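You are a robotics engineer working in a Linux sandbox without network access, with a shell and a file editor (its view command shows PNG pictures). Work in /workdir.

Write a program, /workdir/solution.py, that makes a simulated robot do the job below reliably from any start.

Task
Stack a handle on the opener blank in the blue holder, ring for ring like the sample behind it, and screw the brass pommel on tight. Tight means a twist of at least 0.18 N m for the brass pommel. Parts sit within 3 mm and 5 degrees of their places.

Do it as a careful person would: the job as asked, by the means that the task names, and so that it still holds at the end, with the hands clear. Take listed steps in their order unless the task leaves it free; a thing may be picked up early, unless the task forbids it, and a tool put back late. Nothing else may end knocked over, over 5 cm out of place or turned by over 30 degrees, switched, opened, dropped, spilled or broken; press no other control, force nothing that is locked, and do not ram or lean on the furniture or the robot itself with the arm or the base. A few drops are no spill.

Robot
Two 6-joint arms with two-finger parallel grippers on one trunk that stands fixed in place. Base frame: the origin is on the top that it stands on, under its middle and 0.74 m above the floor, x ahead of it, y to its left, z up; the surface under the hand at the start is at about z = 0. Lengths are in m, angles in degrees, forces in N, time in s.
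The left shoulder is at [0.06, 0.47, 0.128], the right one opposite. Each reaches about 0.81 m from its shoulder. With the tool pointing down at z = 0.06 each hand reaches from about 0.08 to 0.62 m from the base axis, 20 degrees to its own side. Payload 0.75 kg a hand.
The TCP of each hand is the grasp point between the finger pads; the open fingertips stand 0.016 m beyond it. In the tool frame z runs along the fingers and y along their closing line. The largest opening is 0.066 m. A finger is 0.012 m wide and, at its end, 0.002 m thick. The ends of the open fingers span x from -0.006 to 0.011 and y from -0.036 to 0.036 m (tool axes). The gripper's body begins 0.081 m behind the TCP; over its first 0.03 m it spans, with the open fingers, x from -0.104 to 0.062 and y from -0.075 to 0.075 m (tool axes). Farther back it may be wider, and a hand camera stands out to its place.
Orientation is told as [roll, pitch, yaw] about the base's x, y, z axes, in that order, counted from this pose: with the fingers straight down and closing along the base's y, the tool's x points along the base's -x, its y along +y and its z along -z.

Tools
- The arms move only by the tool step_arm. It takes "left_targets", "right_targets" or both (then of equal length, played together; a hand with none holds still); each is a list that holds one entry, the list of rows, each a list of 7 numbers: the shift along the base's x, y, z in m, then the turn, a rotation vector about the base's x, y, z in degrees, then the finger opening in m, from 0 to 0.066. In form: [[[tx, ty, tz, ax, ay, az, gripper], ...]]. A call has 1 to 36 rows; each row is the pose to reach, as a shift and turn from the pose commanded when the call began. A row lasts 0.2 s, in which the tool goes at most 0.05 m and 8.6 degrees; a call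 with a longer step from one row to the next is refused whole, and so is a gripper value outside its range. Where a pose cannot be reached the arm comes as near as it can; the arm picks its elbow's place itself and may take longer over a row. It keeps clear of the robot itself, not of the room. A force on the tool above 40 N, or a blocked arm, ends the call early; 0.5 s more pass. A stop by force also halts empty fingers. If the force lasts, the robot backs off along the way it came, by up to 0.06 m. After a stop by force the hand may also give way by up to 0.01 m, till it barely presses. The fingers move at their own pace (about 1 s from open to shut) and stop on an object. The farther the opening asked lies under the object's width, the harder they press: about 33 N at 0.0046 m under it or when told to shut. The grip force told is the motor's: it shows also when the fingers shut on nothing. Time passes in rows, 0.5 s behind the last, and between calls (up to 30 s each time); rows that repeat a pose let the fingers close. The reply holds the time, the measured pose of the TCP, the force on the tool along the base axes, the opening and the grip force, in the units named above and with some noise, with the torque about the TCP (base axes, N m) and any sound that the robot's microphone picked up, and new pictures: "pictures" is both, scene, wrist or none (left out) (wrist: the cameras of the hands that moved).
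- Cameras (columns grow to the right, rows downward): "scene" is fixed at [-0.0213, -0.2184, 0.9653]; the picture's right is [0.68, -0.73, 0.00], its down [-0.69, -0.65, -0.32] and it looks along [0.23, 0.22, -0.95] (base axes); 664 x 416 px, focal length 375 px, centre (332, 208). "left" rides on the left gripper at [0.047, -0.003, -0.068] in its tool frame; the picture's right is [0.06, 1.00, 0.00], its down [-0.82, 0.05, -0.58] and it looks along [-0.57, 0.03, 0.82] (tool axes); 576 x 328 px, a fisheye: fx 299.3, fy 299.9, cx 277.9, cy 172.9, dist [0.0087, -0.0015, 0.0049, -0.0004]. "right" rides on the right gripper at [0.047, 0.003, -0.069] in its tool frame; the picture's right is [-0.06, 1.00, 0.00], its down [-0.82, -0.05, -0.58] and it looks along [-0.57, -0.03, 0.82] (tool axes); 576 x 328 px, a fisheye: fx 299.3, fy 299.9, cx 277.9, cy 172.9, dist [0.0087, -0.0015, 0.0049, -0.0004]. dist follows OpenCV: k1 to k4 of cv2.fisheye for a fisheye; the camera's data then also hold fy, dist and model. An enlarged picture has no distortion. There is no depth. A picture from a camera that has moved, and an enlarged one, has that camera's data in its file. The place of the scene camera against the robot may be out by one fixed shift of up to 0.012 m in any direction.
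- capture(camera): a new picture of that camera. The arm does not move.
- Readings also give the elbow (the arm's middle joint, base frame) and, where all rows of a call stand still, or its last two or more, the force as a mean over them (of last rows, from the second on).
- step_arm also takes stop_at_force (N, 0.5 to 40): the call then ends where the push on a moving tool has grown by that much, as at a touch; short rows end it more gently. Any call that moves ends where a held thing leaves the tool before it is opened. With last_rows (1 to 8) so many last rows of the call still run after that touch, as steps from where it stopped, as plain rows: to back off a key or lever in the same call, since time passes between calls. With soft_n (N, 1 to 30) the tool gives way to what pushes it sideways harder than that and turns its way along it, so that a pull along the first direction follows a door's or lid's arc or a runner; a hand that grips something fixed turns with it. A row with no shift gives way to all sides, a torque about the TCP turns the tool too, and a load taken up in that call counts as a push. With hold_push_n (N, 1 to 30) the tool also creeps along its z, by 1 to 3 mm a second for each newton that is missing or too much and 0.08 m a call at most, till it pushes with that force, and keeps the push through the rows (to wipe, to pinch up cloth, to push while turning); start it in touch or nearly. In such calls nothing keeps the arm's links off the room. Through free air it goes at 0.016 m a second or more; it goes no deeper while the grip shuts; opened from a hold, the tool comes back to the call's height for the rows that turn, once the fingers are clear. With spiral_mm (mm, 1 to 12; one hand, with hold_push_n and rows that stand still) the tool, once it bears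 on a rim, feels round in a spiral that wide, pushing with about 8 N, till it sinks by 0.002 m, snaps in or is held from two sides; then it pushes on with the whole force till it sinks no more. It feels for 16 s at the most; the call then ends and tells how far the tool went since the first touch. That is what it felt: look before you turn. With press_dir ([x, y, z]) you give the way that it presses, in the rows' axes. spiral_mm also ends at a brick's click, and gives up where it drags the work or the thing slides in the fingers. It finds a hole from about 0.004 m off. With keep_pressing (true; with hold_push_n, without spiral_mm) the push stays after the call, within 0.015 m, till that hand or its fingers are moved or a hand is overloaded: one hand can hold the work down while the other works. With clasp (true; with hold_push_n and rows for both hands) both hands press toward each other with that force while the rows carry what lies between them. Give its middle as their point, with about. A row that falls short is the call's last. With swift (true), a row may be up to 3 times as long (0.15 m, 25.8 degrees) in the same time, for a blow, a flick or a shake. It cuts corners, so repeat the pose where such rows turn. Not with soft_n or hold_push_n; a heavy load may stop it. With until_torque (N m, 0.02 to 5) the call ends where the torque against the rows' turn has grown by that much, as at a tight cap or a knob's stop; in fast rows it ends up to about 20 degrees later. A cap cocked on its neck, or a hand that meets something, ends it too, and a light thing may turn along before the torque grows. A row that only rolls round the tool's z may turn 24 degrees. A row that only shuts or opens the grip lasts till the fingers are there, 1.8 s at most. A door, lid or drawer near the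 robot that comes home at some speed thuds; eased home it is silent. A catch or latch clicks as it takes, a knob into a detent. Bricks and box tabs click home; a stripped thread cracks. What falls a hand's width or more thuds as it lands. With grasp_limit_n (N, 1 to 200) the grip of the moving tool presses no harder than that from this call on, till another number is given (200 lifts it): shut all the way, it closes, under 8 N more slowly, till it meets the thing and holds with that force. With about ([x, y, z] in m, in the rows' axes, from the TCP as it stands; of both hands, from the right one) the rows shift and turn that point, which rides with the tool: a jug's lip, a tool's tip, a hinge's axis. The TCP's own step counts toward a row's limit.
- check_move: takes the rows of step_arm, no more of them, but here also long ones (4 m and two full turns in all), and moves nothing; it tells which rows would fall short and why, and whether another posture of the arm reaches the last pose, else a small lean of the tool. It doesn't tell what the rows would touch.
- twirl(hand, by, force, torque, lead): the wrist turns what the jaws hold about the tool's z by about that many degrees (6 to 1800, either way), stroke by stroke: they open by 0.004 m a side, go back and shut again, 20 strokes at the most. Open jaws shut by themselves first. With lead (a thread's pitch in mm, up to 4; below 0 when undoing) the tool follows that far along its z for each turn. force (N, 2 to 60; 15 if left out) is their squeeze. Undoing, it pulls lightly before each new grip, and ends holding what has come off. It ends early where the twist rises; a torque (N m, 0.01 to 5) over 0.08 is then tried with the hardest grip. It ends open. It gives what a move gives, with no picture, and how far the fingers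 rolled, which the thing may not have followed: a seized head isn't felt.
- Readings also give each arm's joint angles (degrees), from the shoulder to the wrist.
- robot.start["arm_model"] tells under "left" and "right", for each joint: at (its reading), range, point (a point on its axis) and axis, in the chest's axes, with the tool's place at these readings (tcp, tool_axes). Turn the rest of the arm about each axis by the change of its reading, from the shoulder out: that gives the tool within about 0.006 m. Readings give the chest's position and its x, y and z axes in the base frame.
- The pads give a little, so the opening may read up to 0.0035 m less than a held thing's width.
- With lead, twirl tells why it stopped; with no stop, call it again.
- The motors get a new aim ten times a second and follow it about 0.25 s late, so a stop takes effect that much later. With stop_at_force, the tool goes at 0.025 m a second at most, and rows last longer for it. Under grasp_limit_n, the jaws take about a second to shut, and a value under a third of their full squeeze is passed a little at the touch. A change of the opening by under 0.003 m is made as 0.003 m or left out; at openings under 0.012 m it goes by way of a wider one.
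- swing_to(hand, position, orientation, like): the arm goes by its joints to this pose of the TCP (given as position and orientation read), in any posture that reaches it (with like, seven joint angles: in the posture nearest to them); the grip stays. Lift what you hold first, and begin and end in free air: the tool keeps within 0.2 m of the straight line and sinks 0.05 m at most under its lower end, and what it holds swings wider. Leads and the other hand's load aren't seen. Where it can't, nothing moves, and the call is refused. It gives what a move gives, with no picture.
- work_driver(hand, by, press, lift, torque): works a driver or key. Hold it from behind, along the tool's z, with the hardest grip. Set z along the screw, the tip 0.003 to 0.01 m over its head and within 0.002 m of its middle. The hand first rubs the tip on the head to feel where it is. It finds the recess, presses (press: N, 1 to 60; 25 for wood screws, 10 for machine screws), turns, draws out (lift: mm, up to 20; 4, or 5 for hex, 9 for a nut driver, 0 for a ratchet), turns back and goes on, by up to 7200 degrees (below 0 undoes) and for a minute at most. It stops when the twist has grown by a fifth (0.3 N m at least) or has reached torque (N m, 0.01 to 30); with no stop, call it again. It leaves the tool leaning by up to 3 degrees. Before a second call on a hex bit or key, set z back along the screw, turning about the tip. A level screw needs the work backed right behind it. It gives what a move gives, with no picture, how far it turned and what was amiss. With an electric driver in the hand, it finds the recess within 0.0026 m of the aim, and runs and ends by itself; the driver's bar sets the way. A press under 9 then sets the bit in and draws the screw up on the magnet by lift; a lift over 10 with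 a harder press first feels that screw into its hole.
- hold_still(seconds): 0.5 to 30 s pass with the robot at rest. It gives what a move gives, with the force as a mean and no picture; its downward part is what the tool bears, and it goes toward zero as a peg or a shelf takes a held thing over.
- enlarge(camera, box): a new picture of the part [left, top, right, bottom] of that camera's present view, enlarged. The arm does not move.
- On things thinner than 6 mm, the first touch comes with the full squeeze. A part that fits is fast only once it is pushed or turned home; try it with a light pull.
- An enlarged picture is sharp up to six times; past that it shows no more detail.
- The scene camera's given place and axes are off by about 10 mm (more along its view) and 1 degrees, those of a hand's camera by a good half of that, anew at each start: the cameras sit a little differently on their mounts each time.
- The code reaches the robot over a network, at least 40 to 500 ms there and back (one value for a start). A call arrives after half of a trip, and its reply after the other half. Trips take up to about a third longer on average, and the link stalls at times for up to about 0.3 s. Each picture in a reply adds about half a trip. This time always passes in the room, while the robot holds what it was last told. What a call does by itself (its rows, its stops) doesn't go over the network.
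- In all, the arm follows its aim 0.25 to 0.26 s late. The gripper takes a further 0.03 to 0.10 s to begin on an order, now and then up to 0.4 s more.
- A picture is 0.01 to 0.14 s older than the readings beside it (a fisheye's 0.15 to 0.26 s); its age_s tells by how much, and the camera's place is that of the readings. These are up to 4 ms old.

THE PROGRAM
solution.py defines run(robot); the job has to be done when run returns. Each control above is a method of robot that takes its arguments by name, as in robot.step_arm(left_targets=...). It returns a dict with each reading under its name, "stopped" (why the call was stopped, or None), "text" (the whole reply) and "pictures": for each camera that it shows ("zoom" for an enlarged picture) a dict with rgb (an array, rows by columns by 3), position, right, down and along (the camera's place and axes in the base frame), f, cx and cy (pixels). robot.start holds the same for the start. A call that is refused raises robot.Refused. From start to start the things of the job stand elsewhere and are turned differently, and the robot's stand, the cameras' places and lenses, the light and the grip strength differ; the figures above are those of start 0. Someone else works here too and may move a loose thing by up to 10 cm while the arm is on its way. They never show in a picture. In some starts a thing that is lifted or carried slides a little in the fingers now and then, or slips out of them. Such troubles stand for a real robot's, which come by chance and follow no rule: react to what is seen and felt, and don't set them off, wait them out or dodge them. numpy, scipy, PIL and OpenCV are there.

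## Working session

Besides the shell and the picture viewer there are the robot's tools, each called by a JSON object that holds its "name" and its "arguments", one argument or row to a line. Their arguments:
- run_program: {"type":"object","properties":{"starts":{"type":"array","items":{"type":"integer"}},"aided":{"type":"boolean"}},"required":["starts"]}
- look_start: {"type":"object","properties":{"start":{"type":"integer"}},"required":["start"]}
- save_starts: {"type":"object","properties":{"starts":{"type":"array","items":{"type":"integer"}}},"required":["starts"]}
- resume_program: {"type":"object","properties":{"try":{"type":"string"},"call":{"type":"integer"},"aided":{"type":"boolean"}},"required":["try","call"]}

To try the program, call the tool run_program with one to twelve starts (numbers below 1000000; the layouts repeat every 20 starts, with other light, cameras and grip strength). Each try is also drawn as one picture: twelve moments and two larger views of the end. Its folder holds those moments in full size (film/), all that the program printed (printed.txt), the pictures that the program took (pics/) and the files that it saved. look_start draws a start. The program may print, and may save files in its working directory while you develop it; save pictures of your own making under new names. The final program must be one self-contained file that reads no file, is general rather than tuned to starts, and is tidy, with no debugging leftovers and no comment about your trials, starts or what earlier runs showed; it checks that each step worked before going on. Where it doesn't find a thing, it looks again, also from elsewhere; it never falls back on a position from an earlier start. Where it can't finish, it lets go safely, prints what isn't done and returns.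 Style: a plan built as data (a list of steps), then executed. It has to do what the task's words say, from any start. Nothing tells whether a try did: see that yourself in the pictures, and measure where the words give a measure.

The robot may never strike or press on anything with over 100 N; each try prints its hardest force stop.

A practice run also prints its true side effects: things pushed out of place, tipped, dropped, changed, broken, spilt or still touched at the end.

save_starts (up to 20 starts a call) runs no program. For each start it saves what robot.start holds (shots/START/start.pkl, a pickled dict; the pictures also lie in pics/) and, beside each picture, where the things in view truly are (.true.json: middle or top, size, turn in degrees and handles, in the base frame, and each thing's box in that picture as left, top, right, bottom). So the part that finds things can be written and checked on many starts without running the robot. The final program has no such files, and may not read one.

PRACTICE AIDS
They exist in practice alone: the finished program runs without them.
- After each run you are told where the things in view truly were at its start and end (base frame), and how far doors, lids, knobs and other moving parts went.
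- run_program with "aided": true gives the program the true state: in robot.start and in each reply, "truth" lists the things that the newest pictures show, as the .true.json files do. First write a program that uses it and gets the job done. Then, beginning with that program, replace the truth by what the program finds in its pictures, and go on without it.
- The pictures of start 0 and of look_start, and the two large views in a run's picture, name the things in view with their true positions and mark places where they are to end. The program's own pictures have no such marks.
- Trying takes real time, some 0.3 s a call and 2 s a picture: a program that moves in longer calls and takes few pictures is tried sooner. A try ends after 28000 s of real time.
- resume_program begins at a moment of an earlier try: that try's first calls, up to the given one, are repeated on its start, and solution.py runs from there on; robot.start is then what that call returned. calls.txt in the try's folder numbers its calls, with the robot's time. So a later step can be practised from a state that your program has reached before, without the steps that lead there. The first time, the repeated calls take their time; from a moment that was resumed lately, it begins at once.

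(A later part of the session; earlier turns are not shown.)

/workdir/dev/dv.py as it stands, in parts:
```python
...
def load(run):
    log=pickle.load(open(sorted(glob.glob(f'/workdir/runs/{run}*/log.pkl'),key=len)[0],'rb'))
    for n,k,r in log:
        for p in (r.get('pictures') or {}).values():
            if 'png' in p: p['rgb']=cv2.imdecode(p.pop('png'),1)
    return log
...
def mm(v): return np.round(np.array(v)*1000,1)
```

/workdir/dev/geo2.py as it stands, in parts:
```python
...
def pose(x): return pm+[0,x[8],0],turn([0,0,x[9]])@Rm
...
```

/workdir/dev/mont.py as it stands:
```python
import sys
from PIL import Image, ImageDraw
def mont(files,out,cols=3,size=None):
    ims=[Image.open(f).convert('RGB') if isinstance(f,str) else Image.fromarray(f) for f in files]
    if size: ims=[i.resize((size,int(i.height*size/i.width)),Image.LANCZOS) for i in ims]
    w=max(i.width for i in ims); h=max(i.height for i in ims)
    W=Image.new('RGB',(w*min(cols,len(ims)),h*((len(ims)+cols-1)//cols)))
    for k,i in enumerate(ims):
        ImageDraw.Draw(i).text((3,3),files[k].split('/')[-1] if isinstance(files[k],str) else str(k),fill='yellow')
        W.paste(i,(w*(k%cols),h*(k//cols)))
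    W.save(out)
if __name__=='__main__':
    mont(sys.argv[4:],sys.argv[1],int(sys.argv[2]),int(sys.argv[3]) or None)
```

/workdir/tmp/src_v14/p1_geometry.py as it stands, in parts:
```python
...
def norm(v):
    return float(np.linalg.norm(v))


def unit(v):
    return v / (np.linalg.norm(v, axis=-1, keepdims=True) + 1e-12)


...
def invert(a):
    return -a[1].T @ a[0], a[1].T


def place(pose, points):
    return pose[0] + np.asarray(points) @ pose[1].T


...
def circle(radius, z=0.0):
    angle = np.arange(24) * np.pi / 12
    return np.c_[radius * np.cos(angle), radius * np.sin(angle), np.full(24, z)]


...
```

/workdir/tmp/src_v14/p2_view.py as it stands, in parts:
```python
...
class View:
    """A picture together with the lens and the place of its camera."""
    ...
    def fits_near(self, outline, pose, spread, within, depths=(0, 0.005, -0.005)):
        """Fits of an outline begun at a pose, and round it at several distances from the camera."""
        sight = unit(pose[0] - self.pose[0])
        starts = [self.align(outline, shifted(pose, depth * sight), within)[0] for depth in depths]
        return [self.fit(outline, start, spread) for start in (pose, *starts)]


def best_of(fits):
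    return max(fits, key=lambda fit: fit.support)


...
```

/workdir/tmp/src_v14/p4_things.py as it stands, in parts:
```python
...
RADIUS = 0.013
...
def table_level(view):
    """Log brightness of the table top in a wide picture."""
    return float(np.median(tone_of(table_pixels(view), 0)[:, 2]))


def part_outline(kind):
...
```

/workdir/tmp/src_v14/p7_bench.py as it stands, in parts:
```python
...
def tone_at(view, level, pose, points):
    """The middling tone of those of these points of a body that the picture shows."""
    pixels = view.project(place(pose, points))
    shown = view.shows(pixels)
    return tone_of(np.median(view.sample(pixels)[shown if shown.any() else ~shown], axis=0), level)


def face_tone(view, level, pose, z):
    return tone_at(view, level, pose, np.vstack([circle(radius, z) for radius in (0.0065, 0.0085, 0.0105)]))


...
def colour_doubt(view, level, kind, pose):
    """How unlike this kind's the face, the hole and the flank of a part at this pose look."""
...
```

{"name": "run_program", "arguments": {
  "starts": [100,101,102,103,104,105,106,107,108,109,110,111]
}}

```text
start 100: the program ran to its end; ended at 603 s after 351 calls; force stops 0; side effects: none; picture: runs/039_start100/film.png
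truly, at the start (base frame, m): brass ferrule middle [0.398, 0.182, 0.023], turned -57.0 degrees; black spacer middle [0.1, -0.171, 0.02], turned -80.0 degrees; red spacer middle [0.381, 0.102, 0.02], turned -57.0 degrees; white spacer middle [0.177, -0.275, 0.02], turned -80.0 degrees; leather washer middle [0.416, 0.262, 0.022], turned -57.0 degrees; leather washer middle [0.12, -0.285, 0.022], turned -80.0 degrees; copper ring middle [0.318, 0.199, 0.02], turned -57.0 degrees; maple sleeve middle [0.263, -0.173, 0.01], turned 101.0 degrees; copper ring middle [0.157, -0.161, 0.02], turned -80.0 degrees; leather washer middle [0.478, 0.164, 0.022], turned -57.0 degrees; leather washer middle [0.214, -0.151, 0.022], turned -80.0 degrees; white spacer middle [0.11, -0.228, 0.02], turned -80.0 degrees; blue spacer middle [0.367, 0.231, 0.02], turned -57.0 degrees; black spacer middle [0.447, 0.213, 0.02], turned -57.0 degrees; brass pommel middle [0.155, -0.233, 0.022], turned 95.0 degrees; opener blank middle [0.25, 0.0, 0.1], turned -90.0 degrees
truly, at the end (base frame, m): brass ferrule middle [0.25, 0.0, 0.082], turned -37.0 degrees; black spacer middle [0.25, 0.0, 0.089], turned -113.0 degrees; red spacer middle [0.25, 0.0, 0.094], turned -32.0 degrees; white spacer middle [0.25, 0.0, 0.17], turned -92.0 degrees; leather washer middle [0.25, 0.0, 0.154], turned -43.0 degrees; leather washer middle [0.25, 0.0, 0.106], turned -111.0 degrees; copper ring middle [0.25, 0.0, 0.147], turned -30.0 degrees; maple sleeve middle [0.25, 0.0, 0.135], turned 127.0 degrees; copper ring middle [0.25, 0.0, 0.122], turned -108.0 degrees; leather washer middle [0.25, 0.0, 0.163], turned -45.0 degrees; leather washer middle [0.25, 0.0, 0.115], turned -98.0 degrees; white spacer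 middle [0.25, 0.0, 0.099], turned -42.0 degrees; blue spacer middle [0.25, 0.0, 0.175], turned -40.0 degrees; black spacer middle [0.25, 0.0, 0.18], turned -40.0 degrees; brass pommel middle [0.25, 0.0, 0.192], turned -139.0 degrees; yellow spacer middle [0.235, -0.265, 0.02], turned -80.0 degrees
tighten the pommel: the twist rose to only 0.18 N m
The handle is stacked and its pommel is tight; the wrist read 0.33 N m.

start 101: the program ran to its end; ended at 694 s after 375 calls; force stops 0; side effects: none; picture: runs/039_start101/film.png
truly, at the start (base frame, m): brass ferrule middle [0.192, 0.234, 0.023], turned -57.0 degrees; black spacer middle [0.011, -0.136, 0.02], turned -84.0 degrees; red spacer middle [0.175, 0.154, 0.02], turned -57.0 degrees; white spacer middle [0.081, -0.246, 0.02], turned -84.0 degrees; leather washer middle [0.209, 0.314, 0.022], turned -57.0 degrees; leather washer middle [0.023, -0.251, 0.022], turned -84.0 degrees; copper ring middle [0.112, 0.251, 0.02], turned -57.0 degrees; maple sleeve middle [0.165, 0.028, 0.01], turned 125.0 degrees; copper ring middle [0.069, -0.13, 0.02], turned -84.0 degrees; leather washer middle [0.272, 0.217, 0.022], turned -57.0 degrees; leather washer middle [0.127, -0.124, 0.022], turned -84.0 degrees; white spacer middle [0.017, -0.194, 0.02], turned -84.0 degrees; blue spacer middle [0.16, 0.283, 0.02], turned -57.0 degrees; black spacer middle [0.241, 0.266, 0.02], turned -57.0 degrees; brass pommel middle [0.075, -0.188, 0.026], turned -84.0 degrees; left ring board middle [0.192, 0.234, 0.011], turned -57.0 degrees
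truly, at the end (base frame, m): brass ferrule middle [0.1, 0.05, 0.082], turned -26.0 degrees; black spacer middle [0.1, 0.05, 0.18], turned -123.0 degrees; red spacer middle [0.1, 0.05, 0.094], turned -23.0 degrees; white spacer middle [0.1, 0.05, 0.17], turned -106.0 degrees; leather washer middle [0.1, 0.05, 0.115], turned -49.0 degrees; leather washer middle [0.1, 0.05, 0.163], turned -124.0 degrees; copper ring middle [0.1, 0.05, 0.122], turned -16.0 degrees; maple sleeve middle [0.1, 0.051, 0.135], turned -146.0 degrees; copper ring middle [0.1, 0.05, 0.147], turned -110.0 degrees; leather washer middle [0.1, 0.05, 0.154], turned -40.0 degrees; leather washer middle [0.1, 0.05, 0.106], turned -98.0 degrees; white spacer middle [0.1, 0.05, 0.099], turned -122.0 degrees; blue spacer middle [0.1, 0.05, 0.175], turned -28.0 degrees; black spacer middle [0.1, 0.05, 0.089], turned -42.0 degrees; brass pommel middle [0.1, 0.05, 0.192], turned 44.0 degrees; left ring board middle [0.191, 0.235, 0.011], turned -57.0 degrees
The handle is stacked and its pommel is tight; the wrist read 0.33 N m.

start 102: the program ran to its end; ended at 1186 s after 651 calls; force stops 0; side effects: none; picture: runs/039_start102/film.png
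truly, at the start (base frame, m): brass ferrule middle [0.105, 0.188, 0.023], turned -88.0 degrees; black spacer middle [0.104, -0.165, 0.02], turned -89.0 degrees; red spacer middle [0.049, 0.127, 0.02], turned -88.0 degrees; white spacer middle [0.164, -0.28, 0.02], turned -89.0 degrees; leather washer middle [0.161, 0.248, 0.022], turned -88.0 degrees; leather washer middle [0.106, -0.281, 0.022], turned -89.0 degrees; copper ring middle [0.045, 0.243, 0.02], turned -88.0 degrees; maple sleeve middle [0.077, -0.035, 0.01], turned -89.0 degrees; copper ring middle [0.162, -0.164, 0.02], turned -89.0 degrees; leather washer middle [0.165, 0.132, 0.022], turned -88.0 degrees; leather washer middle [0.22, -0.163, 0.022], turned -89.0 degrees; white spacer middle [0.105, -0.223, 0.02], turned -89.0 degrees; blue spacer middle [0.103, 0.245, 0.02], turned -88.0 degrees; black spacer middle [0.163, 0.19, 0.02], turned -88.0 degrees; brass pommel middle [0.167, -0.251, 0.018], turned 70.0 degrees; yellow spacer middle [0.222, -0.279, 0.02], turned -89.0 degrees
truly, at the end (base frame, m): brass ferrule middle [0.2, 0.0, 0.082], turned -32.0 degrees; black spacer middle [0.2, 0.0, 0.18], turned -120.0 degrees; red spacer middle [0.2, 0.0, 0.094], turned -23.0 degrees; white spacer middle [0.2, 0.0, 0.17], turned -100.0 degrees; leather washer middle [0.2, 0.0, 0.115], turned -117.0 degrees; leather washer middle [0.2, 0.0, 0.163], turned 41.0 degrees; copper ring middle [0.2, 0.0, 0.122], turned -17.0 degrees; maple sleeve middle [0.2, 0.0, 0.135], turned -125.0 degrees; copper ring middle [0.2, 0.0, 0.147], turned -109.0 degrees; leather washer middle [0.2, 0.0, 0.154], turned -43.0 degrees; leather washer middle [0.2, 0.0, 0.106], turned -101.0 degrees; white spacer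 middle [0.2, 0.0, 0.099], turned -119.0 degrees; blue spacer middle [0.2, 0.0, 0.175], turned -42.0 degrees; black spacer middle [0.2, 0.0, 0.089], turned -44.0 degrees; brass pommel middle [0.2, 0.0, 0.192], turned 160.0 degrees; yellow spacer middle [0.222, -0.28, 0.02], turned -89.0 degrees
stack ring 6 (leather washer): the leather washer isn't where it was
stack ring 11 (leather washer): no leather washer is found within reach
stack ring 11 (leather washer): the leather washer isn't where it was
stack ring 11 (leather washer): no leather washer is found within reach
stack ring 11 (leather washer): the leather washer isn't where it was
stack ring 11 (leather washer): no leather washer is found within reach
stack ring 11 (leather washer): the leather washer isn't where it was
stack ring 11 (leather washer): no leather washer is found within reach
stack ring 11 (leather washer): the leather washer isn't where it was
stack ring 11 (leather washer): no leather washer is found within reach
stack ring 11 (leather washer): no leather washer is found within reach
The handle is stacked and its pommel is tight; the wrist read 0.26 N m.

start 103: the program ran to its end; ended at 652 s after 362 calls; force stops 0; side effects: none; picture: runs/039_start103/film.png
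truly, at the start (base frame, m): brass ferrule middle [0.221, 0.128, 0.023], turned -68.0 degrees; black spacer middle [0.248, -0.211, 0.02], turned -112.0 degrees; red spacer middle [0.188, 0.052, 0.02], turned -68.0 degrees; white spacer middle [0.258, -0.34, 0.02], turned -112.0 degrees; leather washer middle [0.253, 0.203, 0.022], turned -68.0 degrees; leather washer middle [0.205, -0.319, 0.022], turned -112.0 degrees; copper ring middle [0.145, 0.16, 0.02], turned -68.0 degrees; maple sleeve middle [0.297, -0.022, 0.01], turned 79.0 degrees; copper ring middle [0.302, -0.233, 0.02], turned -112.0 degrees; leather washer middle [0.296, 0.095, 0.022], turned -68.0 degrees; leather washer middle [0.356, -0.254, 0.022], turned -112.0 degrees; white spacer middle [0.226, -0.265, 0.02], turned -112.0 degrees; blue spacer middle [0.199, 0.182, 0.02], turned -68.0 degrees; black spacer middle [0.275, 0.149, 0.02], turned -68.0 degrees; brass pommel middle [0.254, -0.387, 0.009], turned 82.0 degrees; opener blank middle [0.3, -0.1, 0.1], turned -90.0 degrees
truly, at the end (base frame, m): brass ferrule middle [0.3, -0.1, 0.082], turned -77.0 degrees; black spacer middle [0.3, -0.1, 0.089], turned -129.0 degrees; red spacer middle [0.3, -0.1, 0.094], turned -111.0 degrees; white spacer middle [0.3, -0.1, 0.17], turned -37.0 degrees; leather washer middle [0.3, -0.1, 0.154], turned -94.0 degrees; leather washer middle [0.3, -0.1, 0.106], turned -52.0 degrees; copper ring middle [0.3, -0.1, 0.147], turned -69.0 degrees; maple sleeve middle [0.3, -0.1, 0.135], turned -163.0 degrees; copper ring middle [0.3, -0.1, 0.122], turned -49.0 degrees; leather washer middle [0.3, -0.1, 0.163], turned -86.0 degrees; leather washer middle [0.3, -0.1, 0.115], turned -37.0 degrees; white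 spacer middle [0.3, -0.1, 0.099], turned -67.0 degrees; blue spacer middle [0.3, -0.1, 0.175], turned -71.0 degrees; black spacer middle [0.3, -0.1, 0.18], turned -90.0 degrees; brass pommel middle [0.3, -0.1, 0.192], turned -2.0 degrees; yellow spacer middle [0.311, -0.363, 0.02], turned -111.0 degrees
The handle is stacked and its pommel is tight; the wrist read 0.30 N m.

start 104: the program ran to its end; ended at 717 s after 401 calls; force stops 0; side effects: none; picture: runs/039_start104/film.png
truly, at the start (base frame, m): brass ferrule middle [0.299, 0.268, 0.023], turned -55.0 degrees; black spacer middle [0.213, -0.143, 0.02], turned -70.0 degrees; red spacer middle [0.285, 0.187, 0.02], turned -55.0 degrees; white spacer middle [0.308, -0.232, 0.02], turned -70.0 degrees; leather washer middle [0.313, 0.349, 0.022], turned -55.0 degrees; leather washer middle [0.254, -0.252, 0.022], turned -70.0 degrees; copper ring middle [0.218, 0.282, 0.02], turned -55.0 degrees; maple sleeve middle [0.46, 0.147, 0.01], turned 1.0 degrees; copper ring middle [0.268, -0.123, 0.02], turned -70.0 degrees; leather washer middle [0.38, 0.254, 0.022], turned -55.0 degrees; leather washer middle [0.322, -0.103, 0.022], turned -70.0 degrees; white spacer middle [0.233, -0.198, 0.02], turned -70.0 degrees; blue spacer middle [0.266, 0.315, 0.02], turned -55.0 degrees; black spacer middle [0.347, 0.302, 0.02], turned -55.0 degrees; brass pommel middle [0.308, -0.259, 0.018], turned 18.0 degrees; green spacer middle [0.252, 0.235, 0.02], turned -55.0 degrees
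truly, at the end (base frame, m): brass ferrule middle [0.3, 0.05, 0.082], turned -31.0 degrees; black spacer middle [0.3, 0.05, 0.18], turned -90.0 degrees; red spacer middle [0.3, 0.05, 0.094], turned -113.0 degrees; white spacer middle [0.3, 0.05, 0.17], turned 110.0 degrees; leather washer middle [0.3, 0.05, 0.115], turned -36.0 degrees; leather washer middle [0.3, 0.05, 0.106], turned 2.0 degrees; copper ring middle [0.3, 0.05, 0.122], turned -13.0 degrees; maple sleeve middle [0.3, 0.05, 0.135], turned 31.0 degrees; copper ring middle [0.3, 0.05, 0.147], turned -24.0 degrees; leather washer middle [0.3, 0.05, 0.163], turned 30.0 degrees; leather washer middle [0.3, 0.05, 0.154], turned -8.0 degrees; white spacer middle [0.3, 0.05, 0.099], turned -84.0 degrees; blue spacer middle [0.3, 0.05, 0.175], turned -28.0 degrees; black spacer middle [0.3, 0.05, 0.089], turned -30.0 degrees; brass pommel middle [0.3, 0.05, 0.192], turned -171.0 degrees; left ring board middle [0.298, 0.269, 0.011], turned -54.0 degrees
stack ring 8 (maple sleeve): the maple sleeve isn't where it was
The handle is stacked and its pommel is tight; the wrist read 0.29 N m.

start 105: the program ran to its end; ended at 558 s after 350 calls; force stops 0; side effects: none; picture: runs/039_start105/film.png
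truly, at the start (base frame, m): brass ferrule middle [0.3, 0.21, 0.023], turned -95.0 degrees; black spacer middle [0.194, -0.187, 0.02], turned -59.0 degrees; red spacer middle [0.237, 0.157, 0.02], turned -95.0 degrees; white spacer middle [0.303, -0.257, 0.02], turned -59.0 degrees; leather washer middle [0.363, 0.263, 0.022], turned -95.0 degrees; leather washer middle [0.253, -0.287, 0.022], turned -59.0 degrees; copper ring middle [0.247, 0.272, 0.02], turned -95.0 degrees; maple sleeve middle [0.32, -0.017, 0.01], turned -174.0 degrees; copper ring middle [0.244, -0.158, 0.02], turned -59.0 degrees; leather washer middle [0.353, 0.147, 0.022], turned -95.0 degrees; leather washer middle [0.294, -0.128, 0.022], turned -59.0 degrees; white spacer middle [0.224, -0.237, 0.02], turned -59.0 degrees; blue spacer middle [0.305, 0.268, 0.02], turned -95.0 degrees; black spacer middle [0.358, 0.205, 0.02], turned -95.0 degrees; brass pommel middle [0.276, -0.185, 0.018], turned 122.0 degrees; left ring board middle [0.3, 0.21, 0.011], turned -95.0 degrees
truly, at the end (base frame, m): brass ferrule middle [0.25, 0.0, 0.082], turned -76.0 degrees; black spacer middle [0.25, 0.0, 0.18], turned -84.0 degrees; red spacer middle [0.25, 0.0, 0.094], turned -57.0 degrees; white spacer middle [0.25, 0.0, 0.17], turned 12.0 degrees; leather washer middle [0.25, 0.0, 0.115], turned -81.0 degrees; leather washer middle [0.25, 0.0, 0.106], turned 13.0 degrees; copper ring middle [0.25, 0.0, 0.122], turned -68.0 degrees; maple sleeve middle [0.25, 0.0, 0.135], turned 135.0 degrees; copper ring middle [0.25, 0.0, 0.147], turned -76.0 degrees; leather washer middle [0.25, 0.0, 0.163], turned -74.0 degrees; leather washer middle [0.25, 0.0, 0.154], turned -71.0 degrees; white spacer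 middle [0.25, 0.0, 0.099], turned -70.0 degrees; blue spacer middle [0.25, 0.0, 0.175], turned -72.0 degrees; black spacer middle [0.25, 0.0, 0.089], turned -69.0 degrees; brass pommel middle [0.25, 0.0, 0.192], turned 169.0 degrees; yellow spacer middle [0.353, -0.228, 0.02], turned -59.0 degrees
The handle is stacked and its pommel is tight; the wrist read 0.29 N m.

start 106: the program ran to its end; ended at 647 s after 417 calls; force stops 0; side effects: none; picture: runs/039_start106/film.png
truly, at the start (base frame, m): brass ferrule middle [0.165, 0.173, 0.023], turned -100.0 degrees; black spacer middle [0.117, -0.127, 0.02], turned -120.0 degrees; red spacer middle [0.097, 0.127, 0.02], turned -100.0 degrees; white spacer middle [0.109, -0.256, 0.02], turned -120.0 degrees; leather washer middle [0.232, 0.22, 0.022], turned -100.0 degrees; leather washer middle [0.059, -0.227, 0.022], turned -120.0 degrees; copper ring middle [0.118, 0.241, 0.02], turned -100.0 degrees; maple sleeve middle [0.342, -0.193, 0.01], turned 171.0 degrees; copper ring middle [0.167, -0.156, 0.02], turned -120.0 degrees; leather washer middle [0.211, 0.106, 0.022], turned -100.0 degrees; leather washer middle [0.217, -0.185, 0.022], turned -120.0 degrees; white spacer middle [0.088, -0.177, 0.02], turned -120.0 degrees; blue spacer middle [0.175, 0.23, 0.02], turned -100.0 degrees; black spacer middle [0.222, 0.163, 0.02], turned -100.0 degrees; brass pommel middle [0.153, -0.191, 0.022], turned 121.0 degrees; left ring board middle [0.165, 0.173, 0.011], turned -100.0 degrees
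truly, at the end (base frame, m): brass ferrule middle [0.2, -0.05, 0.082], turned -51.0 degrees; black spacer middle [0.2, -0.05, 0.18], turned -151.0 degrees; red spacer middle [0.2, -0.05, 0.094], turned -45.0 degrees; white spacer middle [0.2, -0.05, 0.17], turned -149.0 degrees; leather washer middle [0.2, -0.05, 0.154], turned -74.0 degrees; leather washer middle [0.2, -0.05, 0.115], turned -156.0 degrees; copper ring middle [0.2, -0.05, 0.147], turned -50.0 degrees; maple sleeve middle [0.2, -0.05, 0.135], turned -170.0 degrees; copper ring middle [0.2, -0.05, 0.122], turned -71.0 degrees; leather washer middle [0.2, -0.05, 0.163], turned -52.0 degrees; leather washer middle [0.2, -0.05, 0.106], turned -133.0 degrees; white spacer middle [0.2, -0.05, 0.099], turned -154.0 degrees; blue spacer middle [0.2, -0.05, 0.175], turned -62.0 degrees; black spacer middle [0.2, -0.05, 0.089], turned -62.0 degrees; brass pommel middle [0.2, -0.05, 0.192], turned 65.0 degrees; yellow spacer middle [0.159, -0.286, 0.02], turned -120.0 degrees
start the pommel on the rod: the brass pommel doesn't keep its place
The handle is stacked and its pommel is tight; the wrist read 0.28 N m.

start 107: the program ran to its end; ended at 664 s after 393 calls; force stops 0; side effects: none; picture: runs/039_start107/film.png
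truly, at the start (base frame, m): brass ferrule middle [0.123, 0.253, 0.023], turned -71.0 degrees; black spacer middle [0.108, -0.114, 0.02], turned -60.0 degrees; red spacer middle [0.087, 0.179, 0.02], turned -71.0 degrees; white spacer middle [0.216, -0.186, 0.02], turned -60.0 degrees; leather washer middle [0.159, 0.326, 0.022], turned -71.0 degrees; leather washer middle [0.165, -0.215, 0.022], turned -60.0 degrees; copper ring middle [0.049, 0.289, 0.02], turned -71.0 degrees; maple sleeve middle [0.319, 0.198, 0.01], turned -10.0 degrees; copper ring middle [0.158, -0.085, 0.02], turned -60.0 degrees; leather washer middle [0.197, 0.217, 0.022], turned -71.0 degrees; leather washer middle [0.208, -0.056, 0.022], turned -60.0 degrees; white spacer middle [0.137, -0.164, 0.02], turned -60.0 degrees; blue spacer middle [0.104, 0.308, 0.02], turned -71.0 degrees; black spacer middle [0.178, 0.272, 0.02], turned -71.0 degrees; brass pommel middle [0.237, -0.223, 0.009], turned -119.0 degrees; left ring board middle [0.123, 0.253, 0.011], turned -71.0 degrees
truly, at the end (base frame, m): brass ferrule middle [0.15, 0.1, 0.082], turned -22.0 degrees; black spacer middle [0.15, 0.1, 0.18], turned -66.0 degrees; red spacer middle [0.15, 0.1, 0.094], turned 44.0 degrees; white spacer middle [0.15, 0.1, 0.17], turned -63.0 degrees; leather washer middle [0.15, 0.1, 0.106], turned -146.0 degrees; leather washer middle [0.15, 0.1, 0.154], turned -70.0 degrees; copper ring middle [0.15, 0.1, 0.122], turned -68.0 degrees; maple sleeve middle [0.15, 0.1, 0.135], turned 9.0 degrees; copper ring middle [0.15, 0.1, 0.147], turned -74.0 degrees; leather washer middle [0.15, 0.1, 0.115], turned -157.0 degrees; leather washer middle [0.15, 0.1, 0.163], turned -71.0 degrees;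 white spacer middle [0.15, 0.1, 0.099], turned -78.0 degrees; blue spacer middle [0.15, 0.1, 0.175], turned -142.0 degrees; black spacer middle [0.15, 0.1, 0.089], turned -47.0 degrees; brass pommel middle [0.15, 0.1, 0.192], turned 124.0 degrees; left ring board middle [0.123, 0.253, 0.011], turned -71.0 degrees
stack ring 4 (white spacer): stopped in row 15 (right hand): the held thing left the tool; the commanded pose is now the measured one
The handle is stacked and its pommel is tight; the wrist read 0.30 N m.

start 108: the program ran to its end; ended at 599 s after 370 calls; force stops 0; side effects: none; picture: runs/039_start108/film.png
truly, at the start (base frame, m): brass ferrule middle [0.147, 0.163, 0.023], turned -91.0 degrees; black spacer middle [0.132, -0.189, 0.02], turned -60.0 degrees; red spacer middle [0.088, 0.106, 0.02], turned -91.0 degrees; white spacer middle [0.24, -0.261, 0.02], turned -60.0 degrees; leather washer middle [0.206, 0.22, 0.022], turned -91.0 degrees; leather washer middle [0.189, -0.29, 0.022], turned -60.0 degrees; copper ring middle [0.09, 0.222, 0.02], turned -91.0 degrees; maple sleeve middle [0.302, 0.069, 0.01], turned 54.0 degrees; copper ring middle [0.182, -0.16, 0.02], turned -60.0 degrees; leather washer middle [0.204, 0.104, 0.022], turned -91.0 degrees; leather washer middle [0.233, -0.132, 0.022], turned -60.0 degrees; white spacer middle [0.161, -0.239, 0.02], turned -60.0 degrees; blue spacer middle [0.148, 0.221, 0.02], turned -91.0 degrees; black spacer middle [0.205, 0.162, 0.02], turned -91.0 degrees; brass pommel middle [0.27, -0.293, 0.009], turned -152.0 degrees; left ring board middle [0.147, 0.163, 0.011], turned -91.0 degrees
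truly, at the end (base frame, m): brass ferrule middle [0.15, 0.0, 0.082], turned -48.0 degrees; black spacer middle [0.15, 0.0, 0.18], turned -81.0 degrees; red spacer middle [0.15, 0.0, 0.094], turned -38.0 degrees; white spacer middle [0.15, 0.0, 0.17], turned 17.0 degrees; leather washer middle [0.15, -0.001, 0.154], turned -66.0 degrees; leather washer middle [0.15, -0.001, 0.106], turned -59.0 degrees; copper ring middle [0.15, -0.001, 0.147], turned -40.0 degrees; maple sleeve middle [0.15, -0.001, 0.135], turned 80.0 degrees; copper ring middle [0.15, -0.001, 0.122], turned -71.0 degrees; leather washer middle [0.15, -0.001, 0.163], turned -53.0 degrees; leather washer middle [0.15, 0.0, 0.115], turned -70.0 degrees; white spacer middle [0.15, 0.0, 0.099], turned -70.0 degrees; blue spacer middle [0.15, 0.0, 0.175], turned -56.0 degrees; black spacer middle [0.15, 0.0, 0.089], turned -62.0 degrees; brass pommel middle [0.15, 0.0, 0.192], turned 90.0 degrees; yellow spacer middle [0.289, -0.234, 0.02], turned -60.0 degrees
stack ring 8 (maple sleeve): the maple sleeve isn't where it was
The handle is stacked and its pommel is tight; the wrist read 0.30 N m.

start 109: the program ran to its end; ended at 624 s after 376 calls; force stops 0; side effects: none; picture: runs/039_start109/film.png
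truly, at the start (base frame, m): brass ferrule middle [0.328, 0.186, 0.023], turned -126.0 degrees; black spacer middle [0.128, -0.174, 0.02], turned -86.0 degrees; red spacer middle [0.247, 0.173, 0.02], turned -126.0 degrees; white spacer middle [0.194, -0.286, 0.02], turned -86.0 degrees; leather washer middle [0.409, 0.199, 0.022], turned -126.0 degrees; leather washer middle [0.136, -0.29, 0.022], turned -86.0 degrees; copper ring middle [0.315, 0.267, 0.02], turned -126.0 degrees; maple sleeve middle [0.139, -0.061, 0.01], turned 167.0 degrees; copper ring middle [0.186, -0.17, 0.02], turned -86.0 degrees; leather washer middle [0.342, 0.105, 0.022], turned -126.0 degrees; leather washer middle [0.244, -0.166, 0.022], turned -86.0 degrees; white spacer middle [0.132, -0.232, 0.02], turned -86.0 degrees; blue spacer middle [0.362, 0.233, 0.02], turned -126.0 degrees; black spacer middle [0.375, 0.152, 0.02], turned -126.0 degrees; brass pommel middle [0.206, -0.249, 0.018], turned 126.0 degrees; opener blank middle [0.25, 0.0, 0.1], turned -90.0 degrees
truly, at the end (base frame, m): brass ferrule middle [0.25, 0.0, 0.082], turned -97.0 degrees; black spacer middle [0.25, 0.0, 0.089], turned -114.0 degrees; red spacer middle [0.25, 0.0, 0.094], turned -91.0 degrees; white spacer middle [0.25, 0.0, 0.17], turned -94.0 degrees; leather washer middle [0.25, 0.0, 0.163], turned -99.0 degrees; leather washer middle [0.25, 0.0, 0.106], turned -103.0 degrees; copper ring middle [0.25, 0.0, 0.147], turned -102.0 degrees; maple sleeve middle [0.25, 0.0, 0.135], turned 132.0 degrees; copper ring middle [0.25, 0.0, 0.122], turned -110.0 degrees; leather washer middle [0.25, 0.0, 0.154], turned -67.0 degrees; leather washer middle [0.25, 0.0, 0.115], turned -100.0 degrees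; white spacer middle [0.25, 0.0, 0.099], turned -113.0 degrees; blue spacer middle [0.25, 0.0, 0.175], turned -98.0 degrees; black spacer middle [0.25, 0.0, 0.18], turned -88.0 degrees; brass pommel middle [0.25, 0.0, 0.192], turned -151.0 degrees; yellow spacer middle [0.251, -0.282, 0.02], turned -86.0 degrees
The handle is stacked and its pommel is tight; the wrist read 0.30 N m.

start 110: the program ran to its end; ended at 614 s after 361 calls; force stops 0; side effects: none; picture: runs/039_start110/film.png
truly, at the start (base frame, m): brass ferrule middle [0.167, -0.227, 0.023], turned 126.0 degrees; black spacer middle [0.177, 0.184, 0.02], turned 103.0 degrees; red spacer middle [0.18, -0.146, 0.02], turned 126.0 degrees; white spacer middle [0.095, 0.285, 0.02], turned 103.0 degrees; leather washer middle [0.155, -0.308, 0.022], turned 126.0 degrees; leather washer middle [0.152, 0.298, 0.022], turned 103.0 degrees; copper ring middle [0.248, -0.239, 0.02], turned 126.0 degrees; maple sleeve middle [0.269, 0.228, 0.01], turned 30.0 degrees; copper ring middle [0.12, 0.172, 0.02], turned 103.0 degrees; leather washer middle [0.086, -0.214, 0.022], turned 126.0 degrees; leather washer middle [0.064, 0.159, 0.022], turned 103.0 degrees; white spacer middle [0.164, 0.241, 0.02], turned 103.0 degrees; blue spacer middle [0.201, -0.274, 0.02], turned 126.0 degrees; black spacer middle [0.12, -0.261, 0.02], turned 126.0 degrees; brass pommel middle [0.084, 0.325, 0.013], turned -160.0 degrees; green spacer middle [0.214, -0.193, 0.02], turned 126.0 degrees
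truly, at the end (base frame, m): brass ferrule middle [0.15, 0.0, 0.082], turned 114.0 degrees; black spacer middle [0.15, 0.0, 0.18], turned 139.0 degrees; red spacer middle [0.15, 0.0, 0.094], turned 113.0 degrees; white spacer middle [0.15, 0.0, 0.17], turned 95.0 degrees; leather washer middle [0.15, 0.0, 0.163], turned -175.0 degrees; leather washer middle [0.15, 0.0, 0.115], turned 131.0 degrees; copper ring middle [0.15, 0.0, 0.147], turned -159.0 degrees; maple sleeve middle [0.15, 0.0, 0.135], turned 47.0 degrees; copper ring middle [0.15, 0.0, 0.122], turned 154.0 degrees; leather washer middle [0.15, 0.0, 0.154], turned 101.0 degrees; leather washer middle [0.15, 0.0, 0.106], turned 161.0 degrees; white spacer middle [0.15, 0.0, 0.099], turned 136.0 degrees; blue spacer middle [0.15, 0.0, 0.175], turned 130.0 degrees; black spacer middle [0.15, 0.0, 0.089], turned 109.0 degrees; brass pommel middle [0.15, 0.0, 0.192], turned -38.0 degrees; left ring board middle [0.166, -0.228, 0.011], turned 127.0 degrees
start the pommel on the rod: the brass pommel can't be reached as it lies
The handle is stacked and its pommel is tight; the wrist read 0.28 N m.

start 111: the program ran to its end; ended at 639 s after 359 calls; force stops 0; side effects: none; picture: runs/039_start111/film.png
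truly, at the start (base frame, m): brass ferrule middle [0.4, 0.111, 0.023], turned -108.0 degrees; black spacer middle [0.309, -0.179, 0.02], turned -96.0 degrees; red spacer middle [0.327, 0.074, 0.02], turned -108.0 degrees; white spacer middle [0.354, -0.3, 0.02], turned -96.0 degrees; leather washer middle [0.474, 0.148, 0.022], turned -108.0 degrees; leather washer middle [0.296, -0.294, 0.022], turned -96.0 degrees; copper ring middle [0.363, 0.184, 0.02], turned -108.0 degrees; maple sleeve middle [0.254, -0.091, 0.01], turned -74.0 degrees; copper ring middle [0.366, -0.185, 0.02], turned -96.0 degrees; leather washer middle [0.438, 0.038, 0.022], turned -108.0 degrees; leather washer middle [0.424, -0.191, 0.022], turned -96.0 degrees; white spacer middle [0.302, -0.236, 0.02], turned -96.0 degrees; blue spacer middle [0.418, 0.166, 0.02], turned -108.0 degrees; black spacer middle [0.456, 0.093, 0.02], turned -108.0 degrees; brass pommel middle [0.36, -0.243, 0.026], turned -96.0 degrees; opener blank middle [0.3, -0.05, 0.1], turned -90.0 degrees
truly, at the end (base frame, m): brass ferrule middle [0.3, -0.051, 0.082], turned -79.0 degrees; black spacer middle [0.3, -0.05, 0.089], turned -35.0 degrees; red spacer middle [0.3, -0.05, 0.094], turned -70.0 degrees; white spacer middle [0.3, -0.05, 0.17], turned -15.0 degrees; leather washer middle [0.3, -0.05, 0.154], turned -87.0 degrees; leather washer middle [0.3, -0.05, 0.106], turned -32.0 degrees; copper ring middle [0.3, -0.051, 0.147], turned -79.0 degrees; maple sleeve middle [0.3, -0.051, 0.135], turned -37.0 degrees; copper ring middle [0.3, -0.05, 0.122], turned -31.0 degrees; leather washer middle [0.3, -0.05, 0.163], turned -72.0 degrees; leather washer middle [0.3, -0.05, 0.115], turned -107.0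 degrees; white spacer middle [0.3, -0.05, 0.099], turned -30.0 degrees; blue spacer middle [0.3, -0.05, 0.175], turned -84.0 degrees; black spacer middle [0.3, -0.05, 0.18], turned -81.0 degrees; brass pommel middle [0.3, -0.05, 0.192], turned -4.0 degrees; yellow spacer middle [0.41, -0.308, 0.02], turned -96.0 degrees
The handle is stacked and its pommel is tight; the wrist read 0.34 N m.
```

```bash
cd /workdir; ls runs/039_start102/film runs/039_start102/pics | head -40; ls runs/039_start102/pics | wc -l; python3 -c "
from PIL import Image
print(Image.open('runs/039_start102/film.png').size)"
```

```text
runs/039_start102/film:
00_0s.png
01_37s.png
02_87s.png
03_126s.png
04_176s.png
05_258s.png
06_403s.png
07_566s.png
08_704s.png
09_830s.png
10_1024s.png
11_1186s.png

runs/039_start102/pics:
000_left.json
000_left.png
000_right.json
000_right.png
000_scene.json
000_scene.png
004_scene.json
004_scene.png
007_zoom.json
007_zoom.png
009_zoom.json
009_zoom.png
012_zoom.json
012_zoom.png
016_zoom.json
016_zoom.png
018_zoom.json
018_zoom.png
021_zoom.json
021_zoom.png
024_zoom.json
024_zoom.png
026_zoom.json
026_zoom.png
030_zoom.json
446
(1280, 1000)
```

View /workdir/runs/039_start102/film.png

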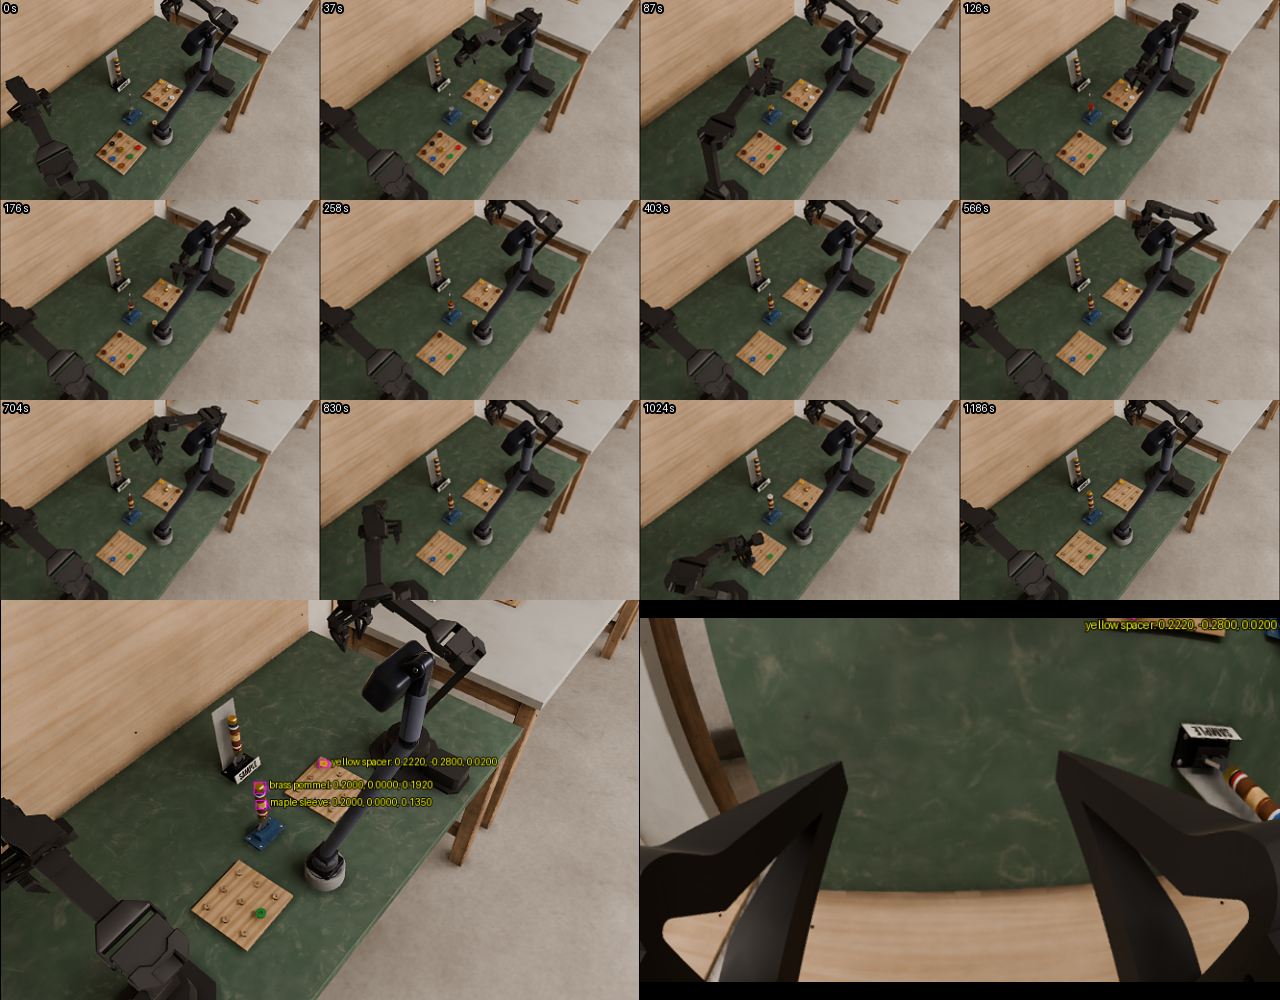

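```bash
cd /workdir/dev; export OMP_NUM_THREADS=1; python3 - <<'E'
from dv import *
ims=[]
for f in sorted(glob.glob('../runs/039_start102/pics/*_zoom.json')):
    d=json.load(open(f)); p=np.array(d['position'])
    if norm((p-[.106,-.281,.022]))<.17: print(f[-14:],p.round(3),np.round(d['along'],2)); ims.append(cv2.imread(f[:-4]+'png')[...,::-1].copy())
print(len(ims)); mont([cv2.resize(i,(400,400)) for i in ims[:12]],'/workdir/tmp/m.png',4,400)
E
```

```text
/096_zoom.json [ 0.087 -0.315  0.114] [ 0.19  0.79 -0.58]
/098_zoom.json [ 0.136 -0.303  0.116] [-0.32  0.77 -0.56]
/118_zoom.json [ 0.179 -0.24   0.112] [ 0.41  0.7  -0.58]
/120_zoom.json [ 0.23  -0.246  0.115] [-0.09  0.82 -0.56]
/139_zoom.json [ 0.115 -0.371  0.112] [-0.09  0.82 -0.56]
/141_zoom.json [ 0.056 -0.347  0.114] [ 0.54  0.59 -0.6 ]
/218_zoom.json [ 0.134 -0.244  0.114] [ 0.29  0.76 -0.58]
/220_zoom.json [ 0.183 -0.247  0.116] [-0.21  0.8  -0.56]
/314_zoom.json [ 0.091 -0.327  0.182] [ 0.1   0.4  -0.91]
/316_zoom.json [ 0.068 -0.356  0.114] [ 0.38  0.71 -0.59]
/318_zoom.json [ 0.036 -0.322  0.115] [ 0.73  0.32 -0.6 ]
/365_zoom.json [ 0.091 -0.326  0.181] [ 0.1   0.4  -0.91]
/367_zoom.json [ 0.036 -0.324  0.116] [ 0.73  0.32 -0.6 ]
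/414_zoom.json [ 0.158 -0.343  0.113] [-0.57  0.62 -0.54]
/417_zoom.json [ 0.033 -0.276  0.114] [ 0.78 -0.18 -0.59]
/464_zoom.json [ 0.09  -0.327  0.18 ] [ 0.1   0.4  -0.91]
/466_zoom.json [ 0.029 -0.274  0.115] [ 0.78 -0.19 -0.59]
/512_zoom.json [ 0.09  -0.323  0.179] [ 0.1   0.4  -0.91]
/562_zoom.json [ 0.091 -0.327  0.18 ] [ 0.1   0.4  -0.91]
/564_zoom.json [ 0.182 -0.3    0.116] [-0.82  0.18 -0.54]
/567_zoom.json [ 0.055 -0.231  0.115] [ 0.52 -0.62 -0.58]
/583_zoom.json [ 0.121 -0.354  0.113] [ 0.43  0.69 -0.58]
/585_zoom.json [ 0.168 -0.364  0.115] [-0.06  0.83 -0.55]
/624_zoom.json [ 0.091 -0.25   0.115] [ 0.15  0.8  -0.58]
/626_zoom.json [ 0.138 -0.244  0.115] [-0.35  0.75 -0.56]
/644_zoom.json [ 0.144 -0.297  0.134] [ 0.27  0.5  -0.83]
/646_zoom.json [ 0.171 -0.304  0.132] [-0.08  0.58 -0.81]
27
```

View /workdir/tmp/m.png

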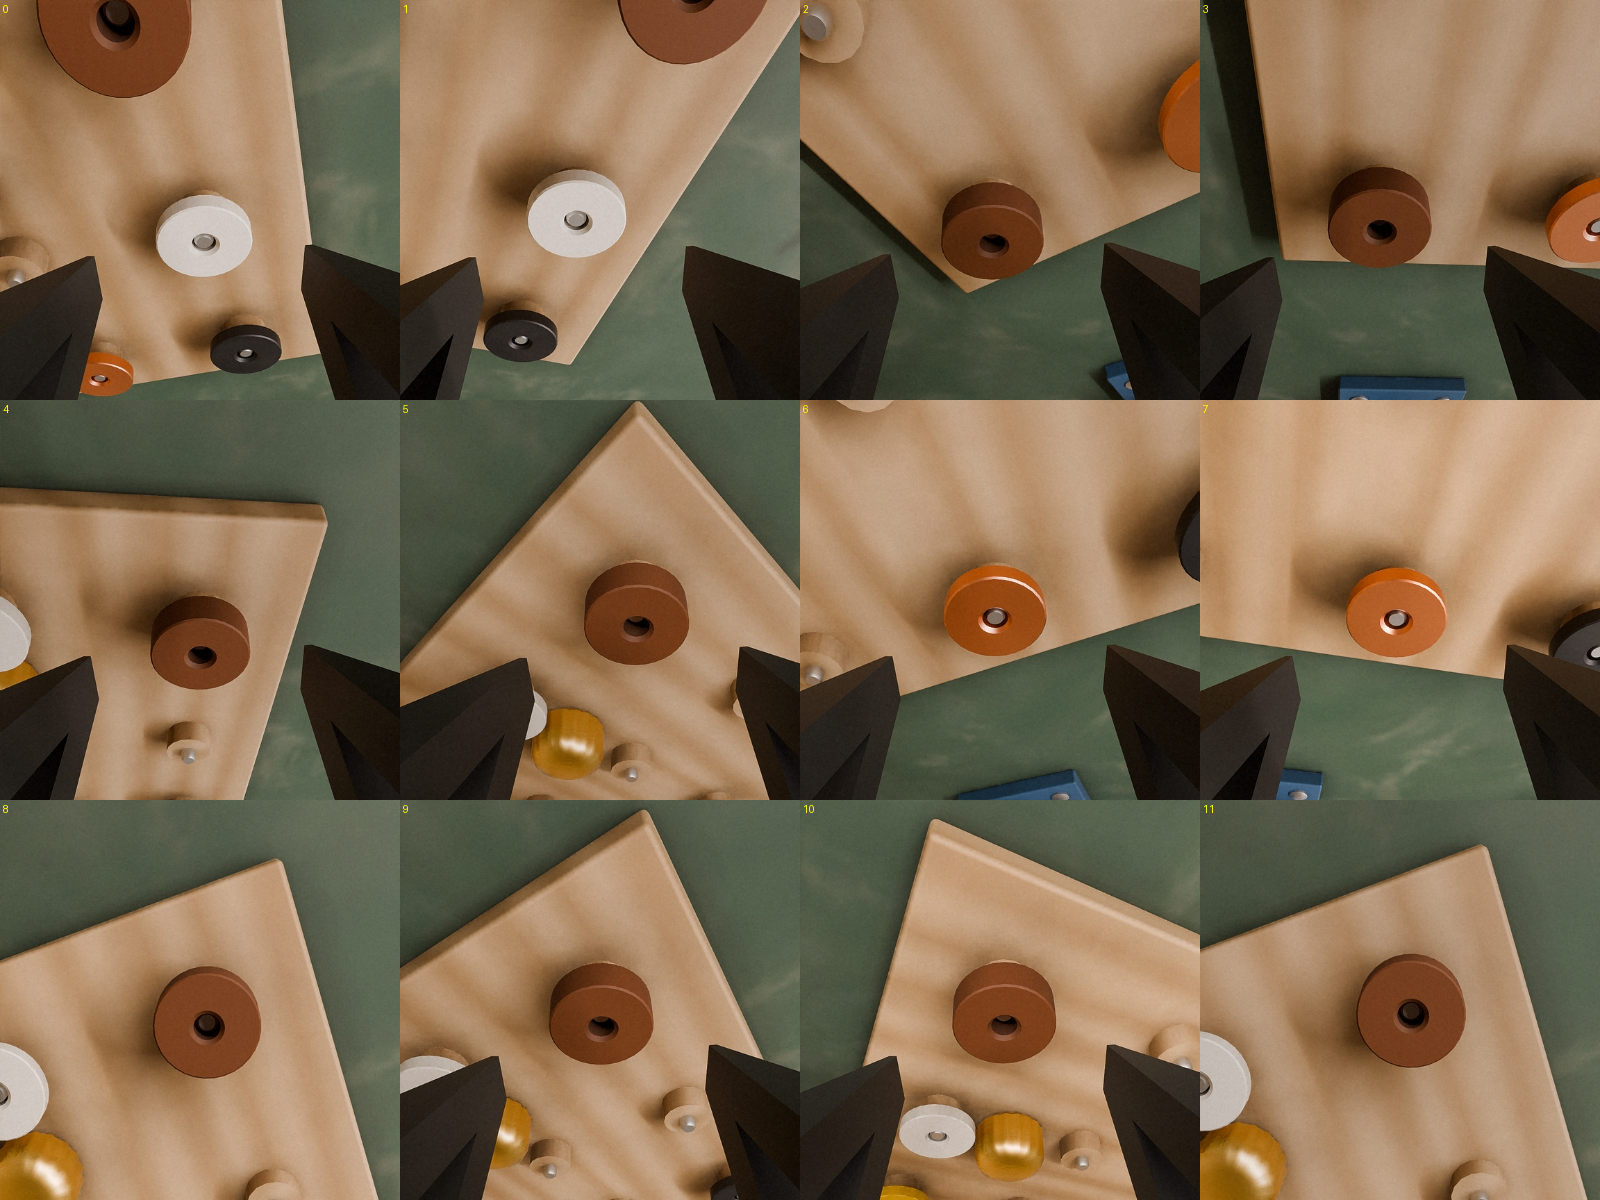

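```bash
cd /workdir/dev; export OMP_NUM_THREADS=1; cat > d34.py <<'E'
from dv import *
def V(run,n):
    f=glob.glob(f'../runs/{run}/pics/{n:03d}_zoom.json')[0]; d=json.load(open(f)); d['rgb']=cv2.imread(f[:-4]+'png')[...,::-1].copy(); return View(d)
run='039_start102'
if __name__=='__main__':
  print([(n,round(table_level(V(run,n)),2)) for n in (7,9,12,16,18,21,24,26)])
  level=table_level(V(run,21))
  for n in (118,120,139,141,314,316,318,365,367,414,417,466,564,567):
    v=V(run,n); c=np.array([.106,-.281,.0215]) if n>120 else np.array([.22,-.163,.0215])
    k='leather washer'; ol=part_outline(k)
    fit=best_of(v.fits_near(ol,(c,np.eye(3)),[.01,.01,.01,.05,.05,.001],0.02,(0,.006,-.006,.012,-.012)))
    eye=place(invert(fit.pose),v.pose[0]); wall=np.vstack([circle(RADIUS,s*.009) for s in (-.2,0,.2)])
    print(n,'s%.2f'%fit.support,mm(fit.pose[0]),'face',face_tone(v,level,fit.pose,.0045).round(2),'flank',tone_at(v,level,fit.pose,wall[wall[:,:2]@unit(eye[:2])>.7*RADIUS]).round(2),{kk[:6]:round(float(colour_doubt(v,level,kk,fit.pose)),1) for kk in (k,'copper ring','red spacer')})
E
python3 d34.py
```

```text
[(7, 4.48), (9, 4.54), (12, 4.51), (16, 4.45), (18, 4.5), (21, 4.42), (24, 4.42), (26, 4.41)]
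118 s0.91 [ 221.6 -165.2   19.1] face [23.17  0.8   0.15] flank [21.49  0.75  0.14] {'leathe': 2.5, 'copper': 2.1, 'red sp': 39.0}
120 s0.92 [ 218.7 -161.3   22.1] face [22.24  0.75  0.24] flank [22.66  0.84 -0.35] {'leathe': 0.0, 'copper': 6.3, 'red sp': 36.5}
139 s0.93 [ 101.8 -279.4   21.2] face [21.97  0.73  0.35] flank [23.25  0.8  -0.21] {'leathe': 0.3, 'copper': 3.3, 'red sp': 37.1}
141 s0.92 [ 107.3 -286.9   17.1] face [22.65  0.77  0.34] flank [21.8   0.74  0.25] {'leathe': 6.3, 'copper': 0.3, 'red sp': 40.5}
314 s0.90 [  98.5 -283.1   19.3] face [21.58  0.71  0.44] flank [21.6   0.67  0.29] {'leathe': 10.7, 'copper': 0.0, 'red sp': 33.4}
316 s0.93 [ 105.8 -284.7   17.5] face [22.53  0.77  0.37] flank [22.6   0.76  0.2 ] {'leathe': 4.3, 'copper': 0.1, 'red sp': 41.0}
318 s0.92 [ 108.8 -289.5   17.1] face [23.07  0.77  0.43] flank [22.1   0.72  0.43] {'leathe': 17.8, 'copper': 0.0, 'red sp': 40.1}
365 s0.91 [  98.9 -283.2   19.2] face [21.76  0.71  0.39] flank [22.25  0.67  0.26] {'leathe': 7.4, 'copper': 0.0, 'red sp': 35.9}
367 s0.92 [ 108.7 -289.7   17.1] face [23.08  0.76  0.46] flank [21.73  0.72  0.45] {'leathe': 18.5, 'copper': 0.0, 'red sp': 39.3}
414 s0.92 [ 100.1 -278.5   23.2] face [20.63  0.63  0.45] flank [22.26  0.85 -0.56] {'leathe': 2.3, 'copper': 5.5, 'red sp': 29.4}
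417 s0.92 [ 108.3 -292.4   18.2] face [23.18  0.77  0.39] flank [23.49  0.74  0.35] {'leathe': 13.4, 'copper': 0.0, 'red sp': 41.0}
466 s0.93 [ 108.4 -292.4   17.9] face [22.87  0.77  0.43] flank [22.42  0.73  0.38] {'leathe': 16.3, 'copper': 0.0, 'red sp': 41.0}
564 s0.89 [  98.2 -280.6   23.8] face [18.99  0.5   0.48] flank [20.19  0.84 -0.73] {'leathe': 3.5, 'copper': 12.9, 'red sp': 19.3}
567 s0.92 [ 105.6 -293.1   19.3] face [22.29  0.74  0.41] flank [22.13  0.76  0.04] {'leathe': 1.4, 'copper': 0.9, 'red sp': 40.6}
```

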